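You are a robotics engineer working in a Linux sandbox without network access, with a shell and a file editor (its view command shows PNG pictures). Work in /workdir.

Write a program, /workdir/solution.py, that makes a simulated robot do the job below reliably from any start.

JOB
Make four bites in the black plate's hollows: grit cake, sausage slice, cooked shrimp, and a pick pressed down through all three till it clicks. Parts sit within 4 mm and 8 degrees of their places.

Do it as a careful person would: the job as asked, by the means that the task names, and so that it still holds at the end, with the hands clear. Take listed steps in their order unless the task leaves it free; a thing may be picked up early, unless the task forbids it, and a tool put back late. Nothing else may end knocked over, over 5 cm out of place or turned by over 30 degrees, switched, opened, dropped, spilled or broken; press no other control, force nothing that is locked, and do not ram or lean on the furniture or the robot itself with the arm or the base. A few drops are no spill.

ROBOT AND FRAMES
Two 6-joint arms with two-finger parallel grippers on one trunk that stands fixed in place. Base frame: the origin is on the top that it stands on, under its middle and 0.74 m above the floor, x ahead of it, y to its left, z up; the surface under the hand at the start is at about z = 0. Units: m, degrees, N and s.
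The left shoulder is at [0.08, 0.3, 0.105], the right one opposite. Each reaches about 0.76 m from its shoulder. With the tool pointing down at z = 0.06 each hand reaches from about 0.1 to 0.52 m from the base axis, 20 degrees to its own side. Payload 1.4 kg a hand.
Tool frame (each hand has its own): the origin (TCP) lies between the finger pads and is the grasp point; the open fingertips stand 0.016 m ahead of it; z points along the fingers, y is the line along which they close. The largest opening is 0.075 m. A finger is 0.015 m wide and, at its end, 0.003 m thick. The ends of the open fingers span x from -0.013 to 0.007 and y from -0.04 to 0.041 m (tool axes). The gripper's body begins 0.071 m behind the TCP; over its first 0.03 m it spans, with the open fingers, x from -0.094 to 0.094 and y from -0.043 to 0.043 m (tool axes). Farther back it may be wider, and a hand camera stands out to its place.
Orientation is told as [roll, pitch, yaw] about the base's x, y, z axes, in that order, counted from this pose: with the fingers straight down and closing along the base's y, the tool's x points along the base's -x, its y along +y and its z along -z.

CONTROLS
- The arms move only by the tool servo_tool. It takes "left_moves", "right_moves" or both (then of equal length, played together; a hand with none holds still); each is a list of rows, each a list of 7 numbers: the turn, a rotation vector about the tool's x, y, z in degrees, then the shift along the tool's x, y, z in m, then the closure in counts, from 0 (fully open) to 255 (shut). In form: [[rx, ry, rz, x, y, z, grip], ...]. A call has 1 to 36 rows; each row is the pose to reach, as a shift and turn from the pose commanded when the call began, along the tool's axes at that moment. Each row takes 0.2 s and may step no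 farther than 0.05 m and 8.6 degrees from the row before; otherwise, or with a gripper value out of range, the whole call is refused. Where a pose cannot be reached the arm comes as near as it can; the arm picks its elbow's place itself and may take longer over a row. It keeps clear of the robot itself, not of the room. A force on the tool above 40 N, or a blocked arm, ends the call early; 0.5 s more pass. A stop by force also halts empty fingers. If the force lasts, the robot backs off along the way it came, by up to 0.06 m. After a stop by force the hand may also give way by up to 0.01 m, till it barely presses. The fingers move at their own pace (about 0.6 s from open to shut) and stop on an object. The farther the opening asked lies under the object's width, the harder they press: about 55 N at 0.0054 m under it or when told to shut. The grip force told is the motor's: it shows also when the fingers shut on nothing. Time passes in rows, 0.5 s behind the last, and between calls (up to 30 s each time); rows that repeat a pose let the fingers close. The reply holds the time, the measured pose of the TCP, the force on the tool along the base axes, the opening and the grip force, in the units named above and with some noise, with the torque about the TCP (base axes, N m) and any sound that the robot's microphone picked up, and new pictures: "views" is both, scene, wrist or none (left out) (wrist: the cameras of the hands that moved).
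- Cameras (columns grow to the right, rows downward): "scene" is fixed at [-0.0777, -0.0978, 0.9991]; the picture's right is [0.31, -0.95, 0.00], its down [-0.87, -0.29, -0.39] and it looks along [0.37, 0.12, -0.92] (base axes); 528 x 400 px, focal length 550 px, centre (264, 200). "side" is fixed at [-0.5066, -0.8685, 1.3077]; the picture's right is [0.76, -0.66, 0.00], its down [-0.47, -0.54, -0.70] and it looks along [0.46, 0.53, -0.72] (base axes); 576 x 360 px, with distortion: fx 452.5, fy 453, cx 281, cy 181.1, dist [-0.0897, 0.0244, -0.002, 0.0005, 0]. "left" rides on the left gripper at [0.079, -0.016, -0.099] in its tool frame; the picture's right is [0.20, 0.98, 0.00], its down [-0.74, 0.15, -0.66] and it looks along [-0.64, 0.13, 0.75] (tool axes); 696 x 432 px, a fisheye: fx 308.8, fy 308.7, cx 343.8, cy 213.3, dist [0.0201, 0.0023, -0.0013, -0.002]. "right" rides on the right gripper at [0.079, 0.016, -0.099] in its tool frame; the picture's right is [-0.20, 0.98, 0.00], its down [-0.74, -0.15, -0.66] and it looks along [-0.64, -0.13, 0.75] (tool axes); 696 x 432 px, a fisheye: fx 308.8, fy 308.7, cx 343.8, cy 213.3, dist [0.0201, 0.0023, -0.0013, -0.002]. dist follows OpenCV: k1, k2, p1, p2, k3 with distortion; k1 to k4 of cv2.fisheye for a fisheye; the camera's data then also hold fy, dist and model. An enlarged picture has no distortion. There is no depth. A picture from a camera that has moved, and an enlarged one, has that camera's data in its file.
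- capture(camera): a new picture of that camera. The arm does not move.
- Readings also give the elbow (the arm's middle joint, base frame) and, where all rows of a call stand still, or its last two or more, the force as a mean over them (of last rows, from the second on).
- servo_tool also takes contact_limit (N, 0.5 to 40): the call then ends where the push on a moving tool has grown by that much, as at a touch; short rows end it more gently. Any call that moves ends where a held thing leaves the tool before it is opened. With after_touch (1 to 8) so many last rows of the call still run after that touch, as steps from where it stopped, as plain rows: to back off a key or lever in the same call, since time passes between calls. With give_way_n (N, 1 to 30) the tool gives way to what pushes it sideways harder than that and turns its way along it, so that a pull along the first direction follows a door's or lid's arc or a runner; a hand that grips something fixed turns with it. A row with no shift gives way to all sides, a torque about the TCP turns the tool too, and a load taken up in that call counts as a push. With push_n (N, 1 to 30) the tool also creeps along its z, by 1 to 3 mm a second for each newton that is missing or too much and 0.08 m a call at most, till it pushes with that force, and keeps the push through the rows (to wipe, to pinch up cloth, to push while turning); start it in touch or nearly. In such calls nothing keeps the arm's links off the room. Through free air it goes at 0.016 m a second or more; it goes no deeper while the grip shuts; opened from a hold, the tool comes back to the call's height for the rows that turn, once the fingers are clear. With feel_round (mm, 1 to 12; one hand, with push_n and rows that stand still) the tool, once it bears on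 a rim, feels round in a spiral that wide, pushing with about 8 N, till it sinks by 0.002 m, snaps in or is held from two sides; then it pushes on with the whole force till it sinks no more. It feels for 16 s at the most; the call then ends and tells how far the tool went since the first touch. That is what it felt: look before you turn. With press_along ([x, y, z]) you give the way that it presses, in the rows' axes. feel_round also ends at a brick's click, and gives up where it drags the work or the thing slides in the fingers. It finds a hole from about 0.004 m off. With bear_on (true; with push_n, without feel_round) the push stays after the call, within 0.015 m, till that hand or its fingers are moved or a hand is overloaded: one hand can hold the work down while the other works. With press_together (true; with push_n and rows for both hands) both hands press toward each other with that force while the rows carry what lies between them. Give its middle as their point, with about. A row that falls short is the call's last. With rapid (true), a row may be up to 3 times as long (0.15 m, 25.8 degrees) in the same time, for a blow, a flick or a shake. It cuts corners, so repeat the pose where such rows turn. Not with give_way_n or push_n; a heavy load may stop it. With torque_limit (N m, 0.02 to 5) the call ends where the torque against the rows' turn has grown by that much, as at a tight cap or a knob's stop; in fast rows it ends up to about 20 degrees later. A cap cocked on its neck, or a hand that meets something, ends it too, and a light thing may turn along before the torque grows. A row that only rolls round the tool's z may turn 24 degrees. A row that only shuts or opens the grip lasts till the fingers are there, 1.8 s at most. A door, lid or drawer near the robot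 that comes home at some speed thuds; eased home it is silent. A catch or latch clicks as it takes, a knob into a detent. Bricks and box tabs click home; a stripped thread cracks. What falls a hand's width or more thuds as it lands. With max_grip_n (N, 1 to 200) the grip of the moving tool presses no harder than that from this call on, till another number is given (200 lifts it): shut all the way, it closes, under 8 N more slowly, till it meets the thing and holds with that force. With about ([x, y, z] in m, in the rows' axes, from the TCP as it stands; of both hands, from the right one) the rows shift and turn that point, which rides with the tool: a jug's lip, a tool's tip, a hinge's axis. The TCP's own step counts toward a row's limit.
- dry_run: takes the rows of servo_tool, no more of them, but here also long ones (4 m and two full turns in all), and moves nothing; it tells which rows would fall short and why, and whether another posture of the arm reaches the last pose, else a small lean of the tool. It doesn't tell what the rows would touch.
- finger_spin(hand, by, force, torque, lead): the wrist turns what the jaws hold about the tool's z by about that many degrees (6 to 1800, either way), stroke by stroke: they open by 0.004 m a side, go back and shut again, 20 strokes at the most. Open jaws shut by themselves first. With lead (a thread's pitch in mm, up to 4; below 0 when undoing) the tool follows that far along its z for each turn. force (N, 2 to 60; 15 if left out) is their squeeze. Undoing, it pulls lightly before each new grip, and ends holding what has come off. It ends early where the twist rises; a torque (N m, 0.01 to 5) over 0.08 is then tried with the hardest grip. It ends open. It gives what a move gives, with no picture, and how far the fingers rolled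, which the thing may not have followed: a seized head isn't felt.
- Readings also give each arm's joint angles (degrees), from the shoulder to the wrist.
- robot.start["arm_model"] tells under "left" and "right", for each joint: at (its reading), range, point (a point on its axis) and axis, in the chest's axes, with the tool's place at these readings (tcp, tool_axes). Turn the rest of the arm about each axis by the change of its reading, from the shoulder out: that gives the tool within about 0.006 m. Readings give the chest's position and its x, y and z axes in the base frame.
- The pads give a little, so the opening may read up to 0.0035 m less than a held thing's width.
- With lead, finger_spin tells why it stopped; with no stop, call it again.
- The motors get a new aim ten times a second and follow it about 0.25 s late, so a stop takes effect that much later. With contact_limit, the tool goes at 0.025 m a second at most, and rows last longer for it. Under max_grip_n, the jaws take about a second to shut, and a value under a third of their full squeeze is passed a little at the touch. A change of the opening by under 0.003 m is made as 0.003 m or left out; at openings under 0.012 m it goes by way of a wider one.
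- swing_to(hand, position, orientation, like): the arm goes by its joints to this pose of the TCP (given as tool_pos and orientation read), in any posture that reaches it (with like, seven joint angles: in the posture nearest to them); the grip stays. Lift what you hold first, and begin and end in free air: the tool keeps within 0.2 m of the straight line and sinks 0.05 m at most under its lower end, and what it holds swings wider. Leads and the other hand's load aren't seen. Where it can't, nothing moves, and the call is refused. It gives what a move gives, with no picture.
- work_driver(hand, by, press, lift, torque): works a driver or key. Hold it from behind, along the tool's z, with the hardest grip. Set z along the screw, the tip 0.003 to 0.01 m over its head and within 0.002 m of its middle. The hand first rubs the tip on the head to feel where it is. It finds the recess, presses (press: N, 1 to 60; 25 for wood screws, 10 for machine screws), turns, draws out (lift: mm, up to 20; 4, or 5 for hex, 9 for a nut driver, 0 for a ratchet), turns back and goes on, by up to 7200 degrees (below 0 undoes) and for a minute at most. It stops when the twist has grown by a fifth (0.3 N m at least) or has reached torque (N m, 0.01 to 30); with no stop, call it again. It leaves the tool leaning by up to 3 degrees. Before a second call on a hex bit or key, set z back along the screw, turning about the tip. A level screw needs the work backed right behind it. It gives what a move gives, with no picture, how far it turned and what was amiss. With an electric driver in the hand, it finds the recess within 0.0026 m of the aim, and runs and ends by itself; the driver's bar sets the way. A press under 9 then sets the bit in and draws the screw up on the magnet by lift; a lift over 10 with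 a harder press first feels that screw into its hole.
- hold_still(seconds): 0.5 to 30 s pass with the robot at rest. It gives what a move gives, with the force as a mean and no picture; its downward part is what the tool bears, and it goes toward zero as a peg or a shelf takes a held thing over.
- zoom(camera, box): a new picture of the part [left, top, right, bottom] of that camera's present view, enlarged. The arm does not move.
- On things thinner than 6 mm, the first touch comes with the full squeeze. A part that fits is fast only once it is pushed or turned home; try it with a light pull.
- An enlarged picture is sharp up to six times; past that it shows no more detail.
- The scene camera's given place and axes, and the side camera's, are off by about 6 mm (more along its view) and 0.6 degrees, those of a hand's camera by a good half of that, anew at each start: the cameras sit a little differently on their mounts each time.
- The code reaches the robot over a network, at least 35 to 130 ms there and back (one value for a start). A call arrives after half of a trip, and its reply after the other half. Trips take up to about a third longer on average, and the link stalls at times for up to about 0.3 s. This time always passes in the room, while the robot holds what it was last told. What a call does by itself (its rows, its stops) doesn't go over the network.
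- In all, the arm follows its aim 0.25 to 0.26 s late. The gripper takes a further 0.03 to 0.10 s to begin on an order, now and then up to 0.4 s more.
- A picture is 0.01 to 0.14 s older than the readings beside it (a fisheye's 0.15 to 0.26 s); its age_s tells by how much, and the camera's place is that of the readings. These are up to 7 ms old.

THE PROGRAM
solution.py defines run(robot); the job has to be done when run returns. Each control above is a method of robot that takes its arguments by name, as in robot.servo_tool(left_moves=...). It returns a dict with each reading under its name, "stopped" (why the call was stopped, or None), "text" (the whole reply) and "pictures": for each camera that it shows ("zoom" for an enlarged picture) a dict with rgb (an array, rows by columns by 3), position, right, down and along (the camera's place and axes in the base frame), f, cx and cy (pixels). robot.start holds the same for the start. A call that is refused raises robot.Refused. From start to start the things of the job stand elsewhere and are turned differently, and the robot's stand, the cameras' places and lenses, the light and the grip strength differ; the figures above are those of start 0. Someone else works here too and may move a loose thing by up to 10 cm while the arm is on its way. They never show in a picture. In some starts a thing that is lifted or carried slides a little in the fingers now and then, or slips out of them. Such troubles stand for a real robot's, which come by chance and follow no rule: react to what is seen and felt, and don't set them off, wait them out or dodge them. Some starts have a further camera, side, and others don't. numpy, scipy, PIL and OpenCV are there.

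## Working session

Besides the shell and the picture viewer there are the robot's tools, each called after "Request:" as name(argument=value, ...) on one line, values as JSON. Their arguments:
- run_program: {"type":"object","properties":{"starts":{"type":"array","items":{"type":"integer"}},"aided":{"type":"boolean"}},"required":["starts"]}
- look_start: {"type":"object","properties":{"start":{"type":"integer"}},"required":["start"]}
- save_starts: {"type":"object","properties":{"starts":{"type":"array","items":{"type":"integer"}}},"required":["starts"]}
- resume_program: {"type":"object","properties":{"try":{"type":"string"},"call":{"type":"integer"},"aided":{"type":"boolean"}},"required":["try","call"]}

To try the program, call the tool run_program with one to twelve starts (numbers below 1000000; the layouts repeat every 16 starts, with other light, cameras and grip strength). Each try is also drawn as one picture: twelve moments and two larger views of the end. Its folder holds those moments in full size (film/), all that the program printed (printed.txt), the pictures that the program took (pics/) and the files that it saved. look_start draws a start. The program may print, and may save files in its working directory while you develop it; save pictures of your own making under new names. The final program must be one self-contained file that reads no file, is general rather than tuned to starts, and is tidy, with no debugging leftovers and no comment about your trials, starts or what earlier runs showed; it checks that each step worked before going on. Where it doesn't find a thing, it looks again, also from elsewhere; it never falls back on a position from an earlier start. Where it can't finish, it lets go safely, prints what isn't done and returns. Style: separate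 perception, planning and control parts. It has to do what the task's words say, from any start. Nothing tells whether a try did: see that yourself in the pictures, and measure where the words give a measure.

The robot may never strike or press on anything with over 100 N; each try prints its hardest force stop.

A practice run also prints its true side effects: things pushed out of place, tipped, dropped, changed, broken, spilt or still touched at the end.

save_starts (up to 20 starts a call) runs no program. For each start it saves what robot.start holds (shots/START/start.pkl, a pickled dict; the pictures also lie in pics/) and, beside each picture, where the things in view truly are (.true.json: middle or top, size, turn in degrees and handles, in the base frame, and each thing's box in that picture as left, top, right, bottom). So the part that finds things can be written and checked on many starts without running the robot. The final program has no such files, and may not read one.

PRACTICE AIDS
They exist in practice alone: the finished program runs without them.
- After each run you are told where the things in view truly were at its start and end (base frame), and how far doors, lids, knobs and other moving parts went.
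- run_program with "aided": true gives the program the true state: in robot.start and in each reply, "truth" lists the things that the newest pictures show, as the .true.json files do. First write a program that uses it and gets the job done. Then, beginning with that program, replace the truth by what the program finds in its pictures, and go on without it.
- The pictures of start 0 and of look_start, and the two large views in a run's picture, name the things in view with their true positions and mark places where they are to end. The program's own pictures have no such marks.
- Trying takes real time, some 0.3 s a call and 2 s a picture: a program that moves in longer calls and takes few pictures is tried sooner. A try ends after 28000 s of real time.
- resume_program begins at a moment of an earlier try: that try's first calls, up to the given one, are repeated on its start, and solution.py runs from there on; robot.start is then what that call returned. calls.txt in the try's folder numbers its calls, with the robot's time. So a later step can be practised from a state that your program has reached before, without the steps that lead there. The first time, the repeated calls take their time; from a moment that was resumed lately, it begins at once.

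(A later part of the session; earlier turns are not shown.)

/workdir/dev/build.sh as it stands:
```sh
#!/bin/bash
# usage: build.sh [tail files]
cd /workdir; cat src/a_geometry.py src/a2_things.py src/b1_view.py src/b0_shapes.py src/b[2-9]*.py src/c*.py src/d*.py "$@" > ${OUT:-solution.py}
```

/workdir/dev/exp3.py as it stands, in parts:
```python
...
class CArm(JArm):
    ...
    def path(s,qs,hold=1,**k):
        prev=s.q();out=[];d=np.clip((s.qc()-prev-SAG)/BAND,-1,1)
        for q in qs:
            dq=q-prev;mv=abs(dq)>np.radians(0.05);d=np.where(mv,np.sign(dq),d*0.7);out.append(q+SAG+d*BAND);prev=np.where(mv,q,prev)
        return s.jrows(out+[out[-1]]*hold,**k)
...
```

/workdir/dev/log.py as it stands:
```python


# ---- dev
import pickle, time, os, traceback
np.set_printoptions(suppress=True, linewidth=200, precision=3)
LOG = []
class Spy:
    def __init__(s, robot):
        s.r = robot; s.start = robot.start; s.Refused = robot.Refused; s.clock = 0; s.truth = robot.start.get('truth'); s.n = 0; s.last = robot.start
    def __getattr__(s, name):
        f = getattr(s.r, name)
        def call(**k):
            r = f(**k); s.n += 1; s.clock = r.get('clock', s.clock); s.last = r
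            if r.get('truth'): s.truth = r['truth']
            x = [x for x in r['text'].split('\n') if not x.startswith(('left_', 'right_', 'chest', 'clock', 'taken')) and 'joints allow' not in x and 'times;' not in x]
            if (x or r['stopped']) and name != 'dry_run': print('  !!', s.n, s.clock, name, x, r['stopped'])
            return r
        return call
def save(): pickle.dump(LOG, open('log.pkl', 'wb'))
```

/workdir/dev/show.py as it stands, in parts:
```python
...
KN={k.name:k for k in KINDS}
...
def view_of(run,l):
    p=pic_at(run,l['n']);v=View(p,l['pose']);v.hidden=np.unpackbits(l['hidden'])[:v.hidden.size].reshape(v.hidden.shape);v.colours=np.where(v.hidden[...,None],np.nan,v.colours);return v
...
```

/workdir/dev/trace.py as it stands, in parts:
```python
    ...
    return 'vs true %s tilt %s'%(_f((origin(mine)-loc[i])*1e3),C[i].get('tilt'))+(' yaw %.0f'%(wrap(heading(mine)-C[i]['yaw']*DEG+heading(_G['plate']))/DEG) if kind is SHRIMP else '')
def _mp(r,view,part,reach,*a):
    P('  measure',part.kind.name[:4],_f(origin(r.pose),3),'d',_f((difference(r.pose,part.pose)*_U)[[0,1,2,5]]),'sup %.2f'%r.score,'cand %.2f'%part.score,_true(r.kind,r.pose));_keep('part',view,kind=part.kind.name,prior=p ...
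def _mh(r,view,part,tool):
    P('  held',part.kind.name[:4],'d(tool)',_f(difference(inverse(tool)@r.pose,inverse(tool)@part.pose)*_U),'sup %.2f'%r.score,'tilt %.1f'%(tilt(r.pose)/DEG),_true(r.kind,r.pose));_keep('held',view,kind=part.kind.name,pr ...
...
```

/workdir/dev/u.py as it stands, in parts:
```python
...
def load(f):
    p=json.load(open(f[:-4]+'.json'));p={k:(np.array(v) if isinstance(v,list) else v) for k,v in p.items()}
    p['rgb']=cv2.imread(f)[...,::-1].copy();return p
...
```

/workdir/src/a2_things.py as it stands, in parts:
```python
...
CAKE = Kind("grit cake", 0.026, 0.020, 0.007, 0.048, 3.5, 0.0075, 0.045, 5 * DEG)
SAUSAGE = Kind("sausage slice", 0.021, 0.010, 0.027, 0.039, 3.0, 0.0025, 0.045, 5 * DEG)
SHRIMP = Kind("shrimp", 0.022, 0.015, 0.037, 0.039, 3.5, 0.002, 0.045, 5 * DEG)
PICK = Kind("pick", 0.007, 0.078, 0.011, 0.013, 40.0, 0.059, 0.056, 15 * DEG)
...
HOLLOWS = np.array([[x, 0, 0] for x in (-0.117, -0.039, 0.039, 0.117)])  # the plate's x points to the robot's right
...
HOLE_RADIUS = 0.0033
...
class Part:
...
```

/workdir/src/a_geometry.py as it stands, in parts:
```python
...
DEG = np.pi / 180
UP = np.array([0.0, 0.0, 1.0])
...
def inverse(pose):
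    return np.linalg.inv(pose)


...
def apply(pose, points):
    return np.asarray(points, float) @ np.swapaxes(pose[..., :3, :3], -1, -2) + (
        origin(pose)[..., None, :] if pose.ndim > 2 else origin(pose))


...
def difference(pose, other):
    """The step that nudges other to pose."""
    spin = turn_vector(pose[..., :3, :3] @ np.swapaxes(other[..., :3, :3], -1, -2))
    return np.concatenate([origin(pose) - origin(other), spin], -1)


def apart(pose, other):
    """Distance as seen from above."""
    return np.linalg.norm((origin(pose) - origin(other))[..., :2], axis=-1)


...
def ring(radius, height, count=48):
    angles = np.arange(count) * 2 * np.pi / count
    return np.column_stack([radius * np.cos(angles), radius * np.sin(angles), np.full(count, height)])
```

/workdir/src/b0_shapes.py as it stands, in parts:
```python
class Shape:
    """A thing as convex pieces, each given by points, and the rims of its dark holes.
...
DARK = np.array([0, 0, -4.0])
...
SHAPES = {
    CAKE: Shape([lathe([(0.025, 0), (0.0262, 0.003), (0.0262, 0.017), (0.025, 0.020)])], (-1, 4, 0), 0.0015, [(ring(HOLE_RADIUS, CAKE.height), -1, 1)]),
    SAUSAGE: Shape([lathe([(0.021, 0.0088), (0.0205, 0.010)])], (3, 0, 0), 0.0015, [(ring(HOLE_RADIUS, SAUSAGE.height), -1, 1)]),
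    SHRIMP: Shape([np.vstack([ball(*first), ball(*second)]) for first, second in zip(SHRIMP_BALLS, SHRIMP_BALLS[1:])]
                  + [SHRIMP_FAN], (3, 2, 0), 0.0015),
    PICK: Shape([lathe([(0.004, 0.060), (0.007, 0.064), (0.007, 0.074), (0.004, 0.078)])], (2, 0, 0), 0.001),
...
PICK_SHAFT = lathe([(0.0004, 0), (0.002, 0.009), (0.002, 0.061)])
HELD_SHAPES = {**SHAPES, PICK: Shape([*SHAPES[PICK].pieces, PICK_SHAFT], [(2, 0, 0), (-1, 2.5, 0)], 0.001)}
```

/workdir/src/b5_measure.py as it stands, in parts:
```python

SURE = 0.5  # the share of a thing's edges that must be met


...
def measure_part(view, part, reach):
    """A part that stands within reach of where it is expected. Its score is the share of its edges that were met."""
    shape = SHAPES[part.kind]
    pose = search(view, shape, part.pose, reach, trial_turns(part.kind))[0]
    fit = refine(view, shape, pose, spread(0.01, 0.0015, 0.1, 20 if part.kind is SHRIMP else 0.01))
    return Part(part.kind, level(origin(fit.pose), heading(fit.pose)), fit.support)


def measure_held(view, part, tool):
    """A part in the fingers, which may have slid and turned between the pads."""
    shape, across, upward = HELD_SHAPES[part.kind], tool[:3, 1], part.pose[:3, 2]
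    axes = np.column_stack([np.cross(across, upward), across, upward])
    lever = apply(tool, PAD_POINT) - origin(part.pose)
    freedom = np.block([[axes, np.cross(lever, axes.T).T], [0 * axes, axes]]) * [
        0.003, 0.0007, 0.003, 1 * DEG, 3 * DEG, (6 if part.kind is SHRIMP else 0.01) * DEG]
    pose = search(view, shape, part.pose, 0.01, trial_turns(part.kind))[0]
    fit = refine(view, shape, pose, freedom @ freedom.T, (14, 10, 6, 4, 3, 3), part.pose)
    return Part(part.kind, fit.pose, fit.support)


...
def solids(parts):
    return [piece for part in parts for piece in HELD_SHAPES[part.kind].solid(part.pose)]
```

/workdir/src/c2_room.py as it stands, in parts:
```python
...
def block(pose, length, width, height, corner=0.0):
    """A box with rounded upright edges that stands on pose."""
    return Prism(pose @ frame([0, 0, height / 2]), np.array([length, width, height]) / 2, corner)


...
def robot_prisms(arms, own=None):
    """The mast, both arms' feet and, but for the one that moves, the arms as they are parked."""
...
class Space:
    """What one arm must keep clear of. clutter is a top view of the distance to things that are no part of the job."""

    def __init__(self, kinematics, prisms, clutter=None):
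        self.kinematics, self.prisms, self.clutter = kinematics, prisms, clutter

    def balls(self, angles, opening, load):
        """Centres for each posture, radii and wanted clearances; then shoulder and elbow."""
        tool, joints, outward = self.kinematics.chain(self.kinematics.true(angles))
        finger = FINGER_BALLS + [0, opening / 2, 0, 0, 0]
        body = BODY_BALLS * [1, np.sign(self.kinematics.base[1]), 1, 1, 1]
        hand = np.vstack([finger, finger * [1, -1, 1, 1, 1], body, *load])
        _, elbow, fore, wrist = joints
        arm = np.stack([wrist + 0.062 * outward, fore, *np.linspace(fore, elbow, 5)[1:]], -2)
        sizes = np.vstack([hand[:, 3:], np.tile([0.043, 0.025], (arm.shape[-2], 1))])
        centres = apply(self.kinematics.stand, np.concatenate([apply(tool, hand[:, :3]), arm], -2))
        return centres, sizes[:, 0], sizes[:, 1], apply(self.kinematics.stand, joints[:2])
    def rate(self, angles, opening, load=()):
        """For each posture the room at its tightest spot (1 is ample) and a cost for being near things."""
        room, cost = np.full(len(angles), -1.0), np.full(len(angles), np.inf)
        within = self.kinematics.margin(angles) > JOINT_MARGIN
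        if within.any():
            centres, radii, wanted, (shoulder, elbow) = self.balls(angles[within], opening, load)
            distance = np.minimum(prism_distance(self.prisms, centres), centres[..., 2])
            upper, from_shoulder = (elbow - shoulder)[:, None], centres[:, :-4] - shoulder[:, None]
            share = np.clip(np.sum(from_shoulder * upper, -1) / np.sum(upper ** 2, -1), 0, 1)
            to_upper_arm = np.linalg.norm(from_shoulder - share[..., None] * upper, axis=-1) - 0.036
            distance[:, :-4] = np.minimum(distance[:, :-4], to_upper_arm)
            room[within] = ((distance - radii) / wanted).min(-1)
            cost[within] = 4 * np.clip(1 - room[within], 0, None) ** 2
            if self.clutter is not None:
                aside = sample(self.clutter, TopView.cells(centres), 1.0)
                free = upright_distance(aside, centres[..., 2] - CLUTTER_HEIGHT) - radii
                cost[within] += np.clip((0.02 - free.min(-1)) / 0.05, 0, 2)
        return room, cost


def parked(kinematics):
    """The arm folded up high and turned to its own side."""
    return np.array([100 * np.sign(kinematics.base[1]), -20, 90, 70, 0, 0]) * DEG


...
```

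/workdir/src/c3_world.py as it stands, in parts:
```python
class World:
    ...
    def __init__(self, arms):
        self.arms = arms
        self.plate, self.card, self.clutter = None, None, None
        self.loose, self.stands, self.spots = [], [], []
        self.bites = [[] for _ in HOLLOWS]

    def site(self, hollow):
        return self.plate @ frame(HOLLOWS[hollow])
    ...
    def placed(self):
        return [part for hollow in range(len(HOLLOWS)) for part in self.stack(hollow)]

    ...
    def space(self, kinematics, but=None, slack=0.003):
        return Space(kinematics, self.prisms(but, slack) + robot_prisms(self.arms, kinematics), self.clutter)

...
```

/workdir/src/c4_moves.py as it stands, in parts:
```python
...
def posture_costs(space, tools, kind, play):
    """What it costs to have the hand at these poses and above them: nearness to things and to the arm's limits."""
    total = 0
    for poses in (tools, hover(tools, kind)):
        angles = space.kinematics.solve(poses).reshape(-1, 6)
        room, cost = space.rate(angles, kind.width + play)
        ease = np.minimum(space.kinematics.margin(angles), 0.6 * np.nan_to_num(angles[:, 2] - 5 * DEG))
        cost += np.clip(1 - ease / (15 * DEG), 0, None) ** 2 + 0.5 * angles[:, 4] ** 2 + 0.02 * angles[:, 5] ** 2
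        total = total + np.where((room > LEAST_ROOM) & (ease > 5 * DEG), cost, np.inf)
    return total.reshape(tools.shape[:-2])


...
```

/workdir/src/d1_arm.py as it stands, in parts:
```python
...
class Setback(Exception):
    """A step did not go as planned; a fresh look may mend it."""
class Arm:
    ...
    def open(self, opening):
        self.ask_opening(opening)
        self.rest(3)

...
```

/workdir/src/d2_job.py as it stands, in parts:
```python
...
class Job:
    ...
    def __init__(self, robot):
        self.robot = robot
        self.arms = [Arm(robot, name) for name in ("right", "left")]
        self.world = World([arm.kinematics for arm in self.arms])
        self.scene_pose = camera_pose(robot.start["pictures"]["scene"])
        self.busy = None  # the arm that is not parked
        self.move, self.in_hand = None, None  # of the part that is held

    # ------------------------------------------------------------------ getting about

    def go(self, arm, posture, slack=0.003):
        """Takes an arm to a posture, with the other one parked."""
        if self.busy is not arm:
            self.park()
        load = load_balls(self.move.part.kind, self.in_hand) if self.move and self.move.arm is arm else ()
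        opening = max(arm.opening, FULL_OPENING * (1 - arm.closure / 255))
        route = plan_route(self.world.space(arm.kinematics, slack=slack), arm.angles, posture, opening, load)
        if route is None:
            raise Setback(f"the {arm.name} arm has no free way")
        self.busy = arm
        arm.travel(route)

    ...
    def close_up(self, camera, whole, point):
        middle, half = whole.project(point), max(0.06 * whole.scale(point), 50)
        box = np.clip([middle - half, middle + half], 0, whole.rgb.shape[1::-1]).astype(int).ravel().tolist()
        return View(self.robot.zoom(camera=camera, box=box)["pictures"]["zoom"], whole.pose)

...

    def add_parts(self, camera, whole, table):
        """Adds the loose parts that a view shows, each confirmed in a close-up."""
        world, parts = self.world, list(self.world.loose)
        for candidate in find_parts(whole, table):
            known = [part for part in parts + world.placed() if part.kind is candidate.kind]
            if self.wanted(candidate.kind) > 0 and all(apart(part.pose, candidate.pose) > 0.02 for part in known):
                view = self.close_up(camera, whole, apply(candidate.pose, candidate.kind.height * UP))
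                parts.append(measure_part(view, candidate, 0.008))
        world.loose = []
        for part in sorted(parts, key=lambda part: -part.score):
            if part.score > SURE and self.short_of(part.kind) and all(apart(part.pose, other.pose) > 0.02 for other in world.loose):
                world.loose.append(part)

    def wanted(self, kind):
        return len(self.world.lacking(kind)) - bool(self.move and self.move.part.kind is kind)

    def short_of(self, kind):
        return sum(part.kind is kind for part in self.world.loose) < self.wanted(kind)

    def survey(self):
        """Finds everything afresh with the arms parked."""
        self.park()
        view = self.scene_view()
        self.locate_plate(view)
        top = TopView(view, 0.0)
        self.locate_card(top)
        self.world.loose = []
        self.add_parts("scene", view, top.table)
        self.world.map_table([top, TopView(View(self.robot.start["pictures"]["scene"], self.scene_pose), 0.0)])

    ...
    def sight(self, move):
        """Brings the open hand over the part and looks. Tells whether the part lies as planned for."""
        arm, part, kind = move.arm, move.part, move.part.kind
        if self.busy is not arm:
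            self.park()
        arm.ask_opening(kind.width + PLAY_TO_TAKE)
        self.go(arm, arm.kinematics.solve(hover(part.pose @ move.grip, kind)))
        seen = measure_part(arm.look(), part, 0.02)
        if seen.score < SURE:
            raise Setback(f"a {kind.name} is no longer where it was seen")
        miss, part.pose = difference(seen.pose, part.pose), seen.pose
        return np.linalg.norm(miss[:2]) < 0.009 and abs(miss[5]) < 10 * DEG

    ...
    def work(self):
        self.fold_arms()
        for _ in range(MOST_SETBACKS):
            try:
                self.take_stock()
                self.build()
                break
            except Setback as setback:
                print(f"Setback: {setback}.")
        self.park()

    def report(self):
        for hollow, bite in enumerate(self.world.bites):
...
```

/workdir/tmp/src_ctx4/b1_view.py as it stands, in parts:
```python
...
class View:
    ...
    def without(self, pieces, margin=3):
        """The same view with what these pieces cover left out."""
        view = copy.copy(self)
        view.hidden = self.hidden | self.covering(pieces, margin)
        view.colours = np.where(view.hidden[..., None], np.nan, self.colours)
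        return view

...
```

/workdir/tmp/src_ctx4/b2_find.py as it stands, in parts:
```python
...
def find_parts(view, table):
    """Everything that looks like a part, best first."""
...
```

View /workdir/tmp/a.png

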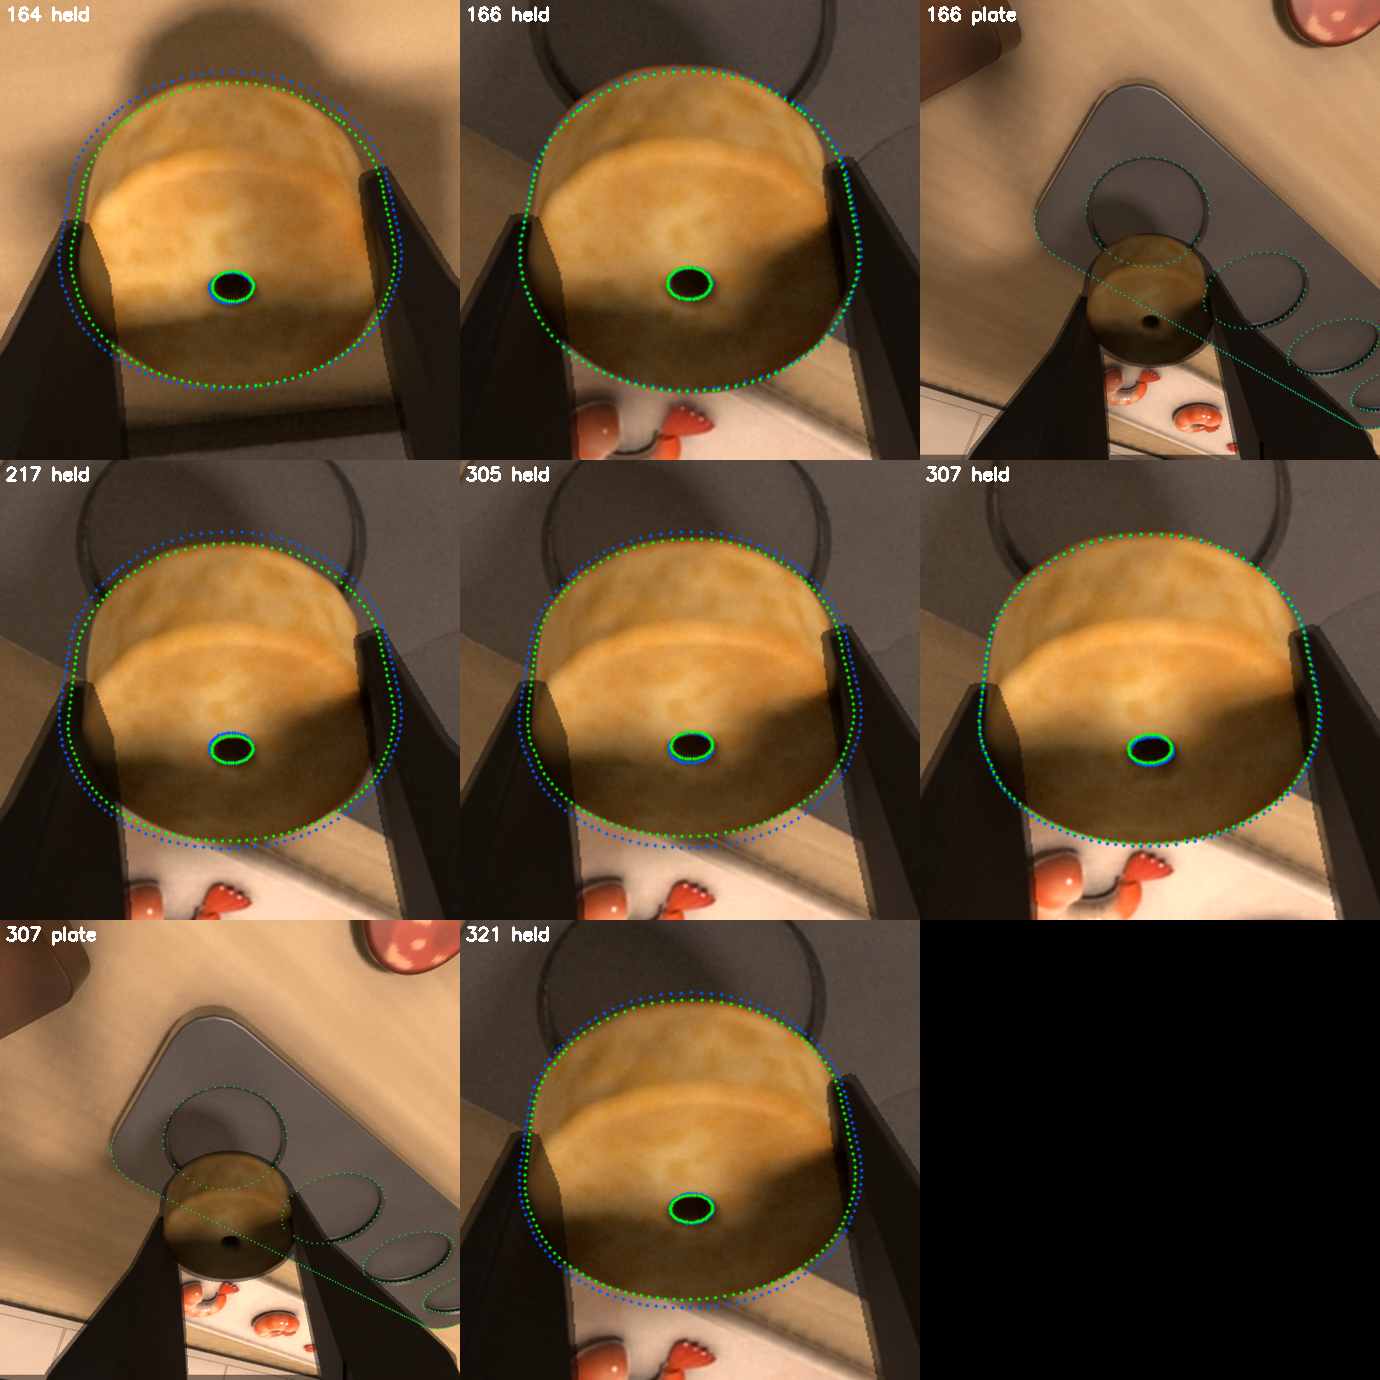

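```bash
cd /workdir && cp -r src tmp/src_ctx5 && python - <<'E'
import re
def sub(f,a,b,n=1):
    s=open(f).read(); assert a in s,(f,a); open(f,'w').write(s.replace(a,b,n))
# held shapes
sub('src/b0_shapes.py','''HELD_SHAPES = {**SHAPES, PICK: Shape([*SHAPES[PICK].pieces, PICK_SHAFT], [(2, 0, 0), (-1, 2.5, 0)], 0.001)}''',
'''# The grip squashes the outline of a cake or slice, so only its hole counts while it is held.
HELD_SHAPES = {**SHAPES, PICK: Shape([*SHAPES[PICK].pieces, PICK_SHAFT], [(2, 0, 0), (-1, 2.5, 0)], 0.001),
               **{kind: Shape(SHAPES[kind].pieces, DARK, 0.01, SHAPES[kind].rims, above=1) for kind in (CAKE, SAUSAGE)}}''')
sub('src/b0_shapes.py','''[(ring(HOLE_RADIUS, CAKE.height), -1, 1)]),''','''[(ring(HOLE_RADIUS, CAKE.height), -1, 1)], 0.007),''')
sub('src/b5_measure.py','''    freedom = np.block([[axes, np.cross(lever, axes.T).T], [0 * axes, axes]]) * [
        0.003, 0.0007, 0.003, 1 * DEG, 3 * DEG, (6 if part.kind is SHRIMP else 0.01) * DEG]
''','''    turns = np.array({SHRIMP: (0.5, 1, 6), PICK: (1.5, 3, 0.01)}.get(part.kind, (0.01,) * 3)) * DEG
    freedom = np.block([[axes, np.cross(lever, axes.T).T], [0 * axes, axes]]) * [0.0007, 0.0007, 0.002, *turns]
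''')
sub('src/b5_measure.py','''SURE = 0.5  # the share of a thing's edges that must be met
''','''SURE, VERY_SURE = 0.5, 0.75  # the share of its edges that must be met for a thing that is expected, and for a new one
''')
# shunned postures and a stouter upper arm
sub('src/c2_room.py','''    """What one arm must keep clear of. clutter is a top view of the distance to things that are no part of the job."""

    def __init__(self, kinematics, prisms, clutter=None):
        self.kinematics, self.prisms, self.clutter = kinematics, prisms, clutter
''','''    """What one arm must keep clear of.

    clutter is a top view of the distance to things that are no part of the job; shunned are postures that went badly.
    """

    def __init__(self, kinematics, prisms, clutter=None, shunned=()):
        self.kinematics, self.prisms, self.clutter, self.shunned = kinematics, prisms, clutter, shunned
''')
sub('src/c2_room.py','''axis=-1) - 0.036''','''axis=-1) - 0.046''')
sub('src/c4_moves.py','''        total = total + np.where(''','''        cost += sum(2 * np.exp(-np.sum((angles - other) ** 2, 1) / (25 * DEG) ** 2) for other in space.shunned)
        total = total + np.where(''')
sub('src/c3_world.py','''        self.bites = [[] for _ in HOLLOWS]
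''','''        self.bites = [[] for _ in HOLLOWS]
        self.shunned = {arm: [] for arm in arms}
''')
sub('src/c3_world.py','''robot_prisms(self.arms, kinematics), self.clutter)''','''robot_prisms(self.arms, kinematics), self.clutter, self.shunned[kinematics])''')
s=open('src/d2_job.py').read()
a=s.index('    def add_parts');b=s.index('    def wanted')
s=s[:a]+'''    def add_parts(self, camera, whole, table):
        """Adds the loose parts that a view shows, each confirmed in a close-up. Known false alarms come last."""
        world = self.world
        candidates = find_parts(whole.without(solids(world.loose + world.placed()), 1), table)
        for candidate in sorted(candidates, key=lambda part: is_among(part, self.phantoms)):
            if self.short_of(candidate.kind) and not is_among(candidate, world.loose):
                view = self.close_up(camera, whole, apply(candidate.pose, candidate.kind.height * UP))
                part = measure_part(view, candidate, 0.008)
                if part.score > VERY_SURE:
                    world.loose.append(part)

'''+s[b:]
s=s.replace('''        self.world.loose = []
        self.add_parts("scene", view, top.table)
''','''        earlier, self.world.loose = self.world.loose, []
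        self.add_parts("scene", view, top.table)
        for part in earlier:
            if self.short_of(part.kind) and not is_among(part, self.world.loose):
                self.world.loose.append(part)
''').replace('''"""Finds everything afresh with the arms parked."""''','''"""Finds everything afresh with the arms parked. Parts that do not show are taken to lie where they did."""''')
s=s.replace('''        self.move, self.in_hand = None, None  # of the part that is held
''','''        self.move, self.in_hand = None, None  # of the part that is held
        self.phantoms = []  # parts that were not there when the hand came
''')
s=s.replace('''        if seen.score < SURE:
            raise Setback(f"a {kind.name} is no longer''','''        if seen.score < SURE:
            self.world.loose.remove(part)
            self.phantoms.append(part)
            raise Setback(f"a {kind.name} is no longer''')
s=s.replace('''                print(f"Setback: {setback}.")
''','''                print(f"Setback: {setback}.")
                if self.busy:
                    self.world.shunned[self.busy.kinematics].append(self.last_goal)
''')
s=s.replace('''        self.busy = arm
        arm.travel''','''        self.busy, self.last_goal = arm, posture
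        arm.travel''').replace('''        self.busy = None  # the arm that is not parked
''','''        self.busy, self.last_goal = None, None  # the arm that is not parked, and where it was sent
''')
open('src/d2_job.py','w').write(s)
open('src/b5_measure.py','a').write('''

def is_among(part, others):
    return any(apart(part.pose, other.pose) < 0.02 for other in others)
''')
sub('dev/trace.py','''def _mp(r,view,part,reach,*a):
''','''def _mp(r,view,part,reach,*a):
    if reach==0.008 and r.score<0.6: return
''')
open('dev/trace.py','a').write('''MOST_SETBACKS=4
''')
E
cat > tmp/held1.py <<'E'
import sys; sys.path.insert(0,"/workdir/dev")
from show import *
run='/workdir/runs/020_start0';L=pickle.load(open(run+'/log.pkl','rb'));U=np.array([1e3,1e3,1e3,1/DEG,1/DEG,1/DEG]);k=0
for l in L:
    if l['tag']=='held':
        k+=1
        if k%2==0: continue
        v=view_of(run,l);r=measure_held(v,Part(KN[l['kind']],l['prior']),l['tool'])
        print(l['n'],(difference(inverse(l['tool'])@r.pose,inverse(l['tool'])@l['prior'])*U).round(1),round(r.score,2))
        if k>24:break
E
OMP_NUM_THREADS=1 python tmp/held1.py
```

```text
164 [-0.1  0.2  0.4 -0.   0.   0. ] 0.89
183 [-0.   0.2  1.  -0.   0.  -0. ] 0.91
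202 [ 0.   0.2  0.8  0.   0.  -0. ] 0.91
217 [-0.4  0.1 -0.2 -0.   0.  -0. ] 0.87
234 [ 0.   0.2  1.3 -0.   0.  -0. ] 0.91
252 [ 0.1  0.2  1.   0.   0.  -0. ] 0.91
269 [ 0.1  0.3  0.9 -0.   0.   0. ] 0.91
285 [-0.   0.1  0.8 -0.   0.   0. ] 0.91
305 [-0.1  0.2  0.5 -0.   0.   0. ] 0.85
321 [-0.1  0.  -0.  -0.   0.   0. ] 0.78
339 [-0.1  0.3  0.9  0.   0.  -0. ] 0.91
357 [ 0.1  0.2  1.1 -0.   0.  -0. ] 0.91
373 [ 0.   0.3  1.3  0.   0.  -0. ] 0.91
```

```bash
cd /workdir && dev/build.sh dev/log.py dev/trace.py && python -c "import ast;ast.parse(open('solution.py').read())"
```

```text
(no output)
```

Request:
run_program(starts=[0], aided=true)

```text
start 0: the program ran to its end; ended at 786 s after 439 calls; force stops 0; side effects: none; picture: runs/022_start0/film.png
truly, at the start (base frame, m): long stoneware plate middle [0.274, 0.011, 0.006], turned -92.0 degrees; grit cake middle [0.212, 0.391, 0.01], turned 170.0 degrees; sausage slice middle [0.097, 0.176, 0.005], turned -150.0 degrees; cooked shrimp middle [0.407, 0.193, 0.011], turned -83.0 degrees; grit cake middle [0.114, 0.072, 0.01], turned 99.0 degrees; sausage slice middle [0.378, 0.432, 0.005], turned -38.0 degrees; cooked shrimp middle [0.404, 0.115, 0.011], turned 7.0 degrees; grit cake middle [0.249, 0.272, 0.01], turned -54.0 degrees; sausage slice middle [0.161, -0.103, 0.005], turned -109.0 degrees; cooked shrimp middle [0.399, 0.039, 0.011], turned 122.0 degrees; grit cake middle [-0.003, 0.154, 0.01], turned -169.0 degrees; sausage slice middle [0.157, -0.295, 0.005], turned -13.0 degrees; cooked shrimp middle [0.393, -0.04, 0.011], turned -163.0 degrees; bamboo pick middle [0.245, -0.213, 0.044], turned -123.0 degrees; bamboo pick middle [0.283, -0.238, 0.044], turned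 -123.0 degrees; bamboo pick middle [0.322, -0.263, 0.044], turned -123.0 degrees
truly, at the end (base frame, m): long stoneware plate middle [0.274, 0.011, 0.006], turned -92.0 degrees; grit cake middle [0.276, 0.128, 0.017], turned 148.0 degrees; sausage slice middle [0.277, 0.128, 0.032], turned -163.0 degrees; cooked shrimp middle [0.277, 0.126, 0.044], turned 25.0 degrees; grit cake middle [0.275, 0.048, 0.017], turned 82.0 degrees; sausage slice middle [0.271, -0.029, 0.032], turned -91.0 degrees; cooked shrimp middle [0.275, 0.047, 0.044], turned 27.0 degrees; grit cake middle [0.272, -0.029, 0.017], turned -117.0 degrees; sausage slice middle [0.269, -0.108, 0.032], turned -120.0 degrees; cooked shrimp middle [0.27, -0.11, 0.044], turned 27.0 degrees; grit cake middle [0.269, -0.108, 0.017], turned -83.0 degrees; sausage slice middle [0.274, 0.048, 0.032], turned -26.0 degrees; cooked shrimp middle [0.272, -0.03, 0.044], turned 28.0 degrees; bamboo pick middle [0.269, -0.108, 0.05], turned -89.0 degrees; bamboo pick middle [0.272, -0.029, 0.05], turned -78.0 degrees; bamboo pick middle [0.275, 0.048, 0.05], turned -77.0 degrees
  !! 218 380.5 servo_tool ['heard: snap'] None
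  !! 388 701.7 servo_tool ['heard: snap'] None
  !! 411 738.3 servo_tool ['heard: snap'] None
  !! 433 774.0 servo_tool ['heard: snap'] None
Bite 1: done.
Bite 2: done.
Bite 3: done.
Bite 4: done.
calls 439 clock 785.6 real 716 cpu 35
```

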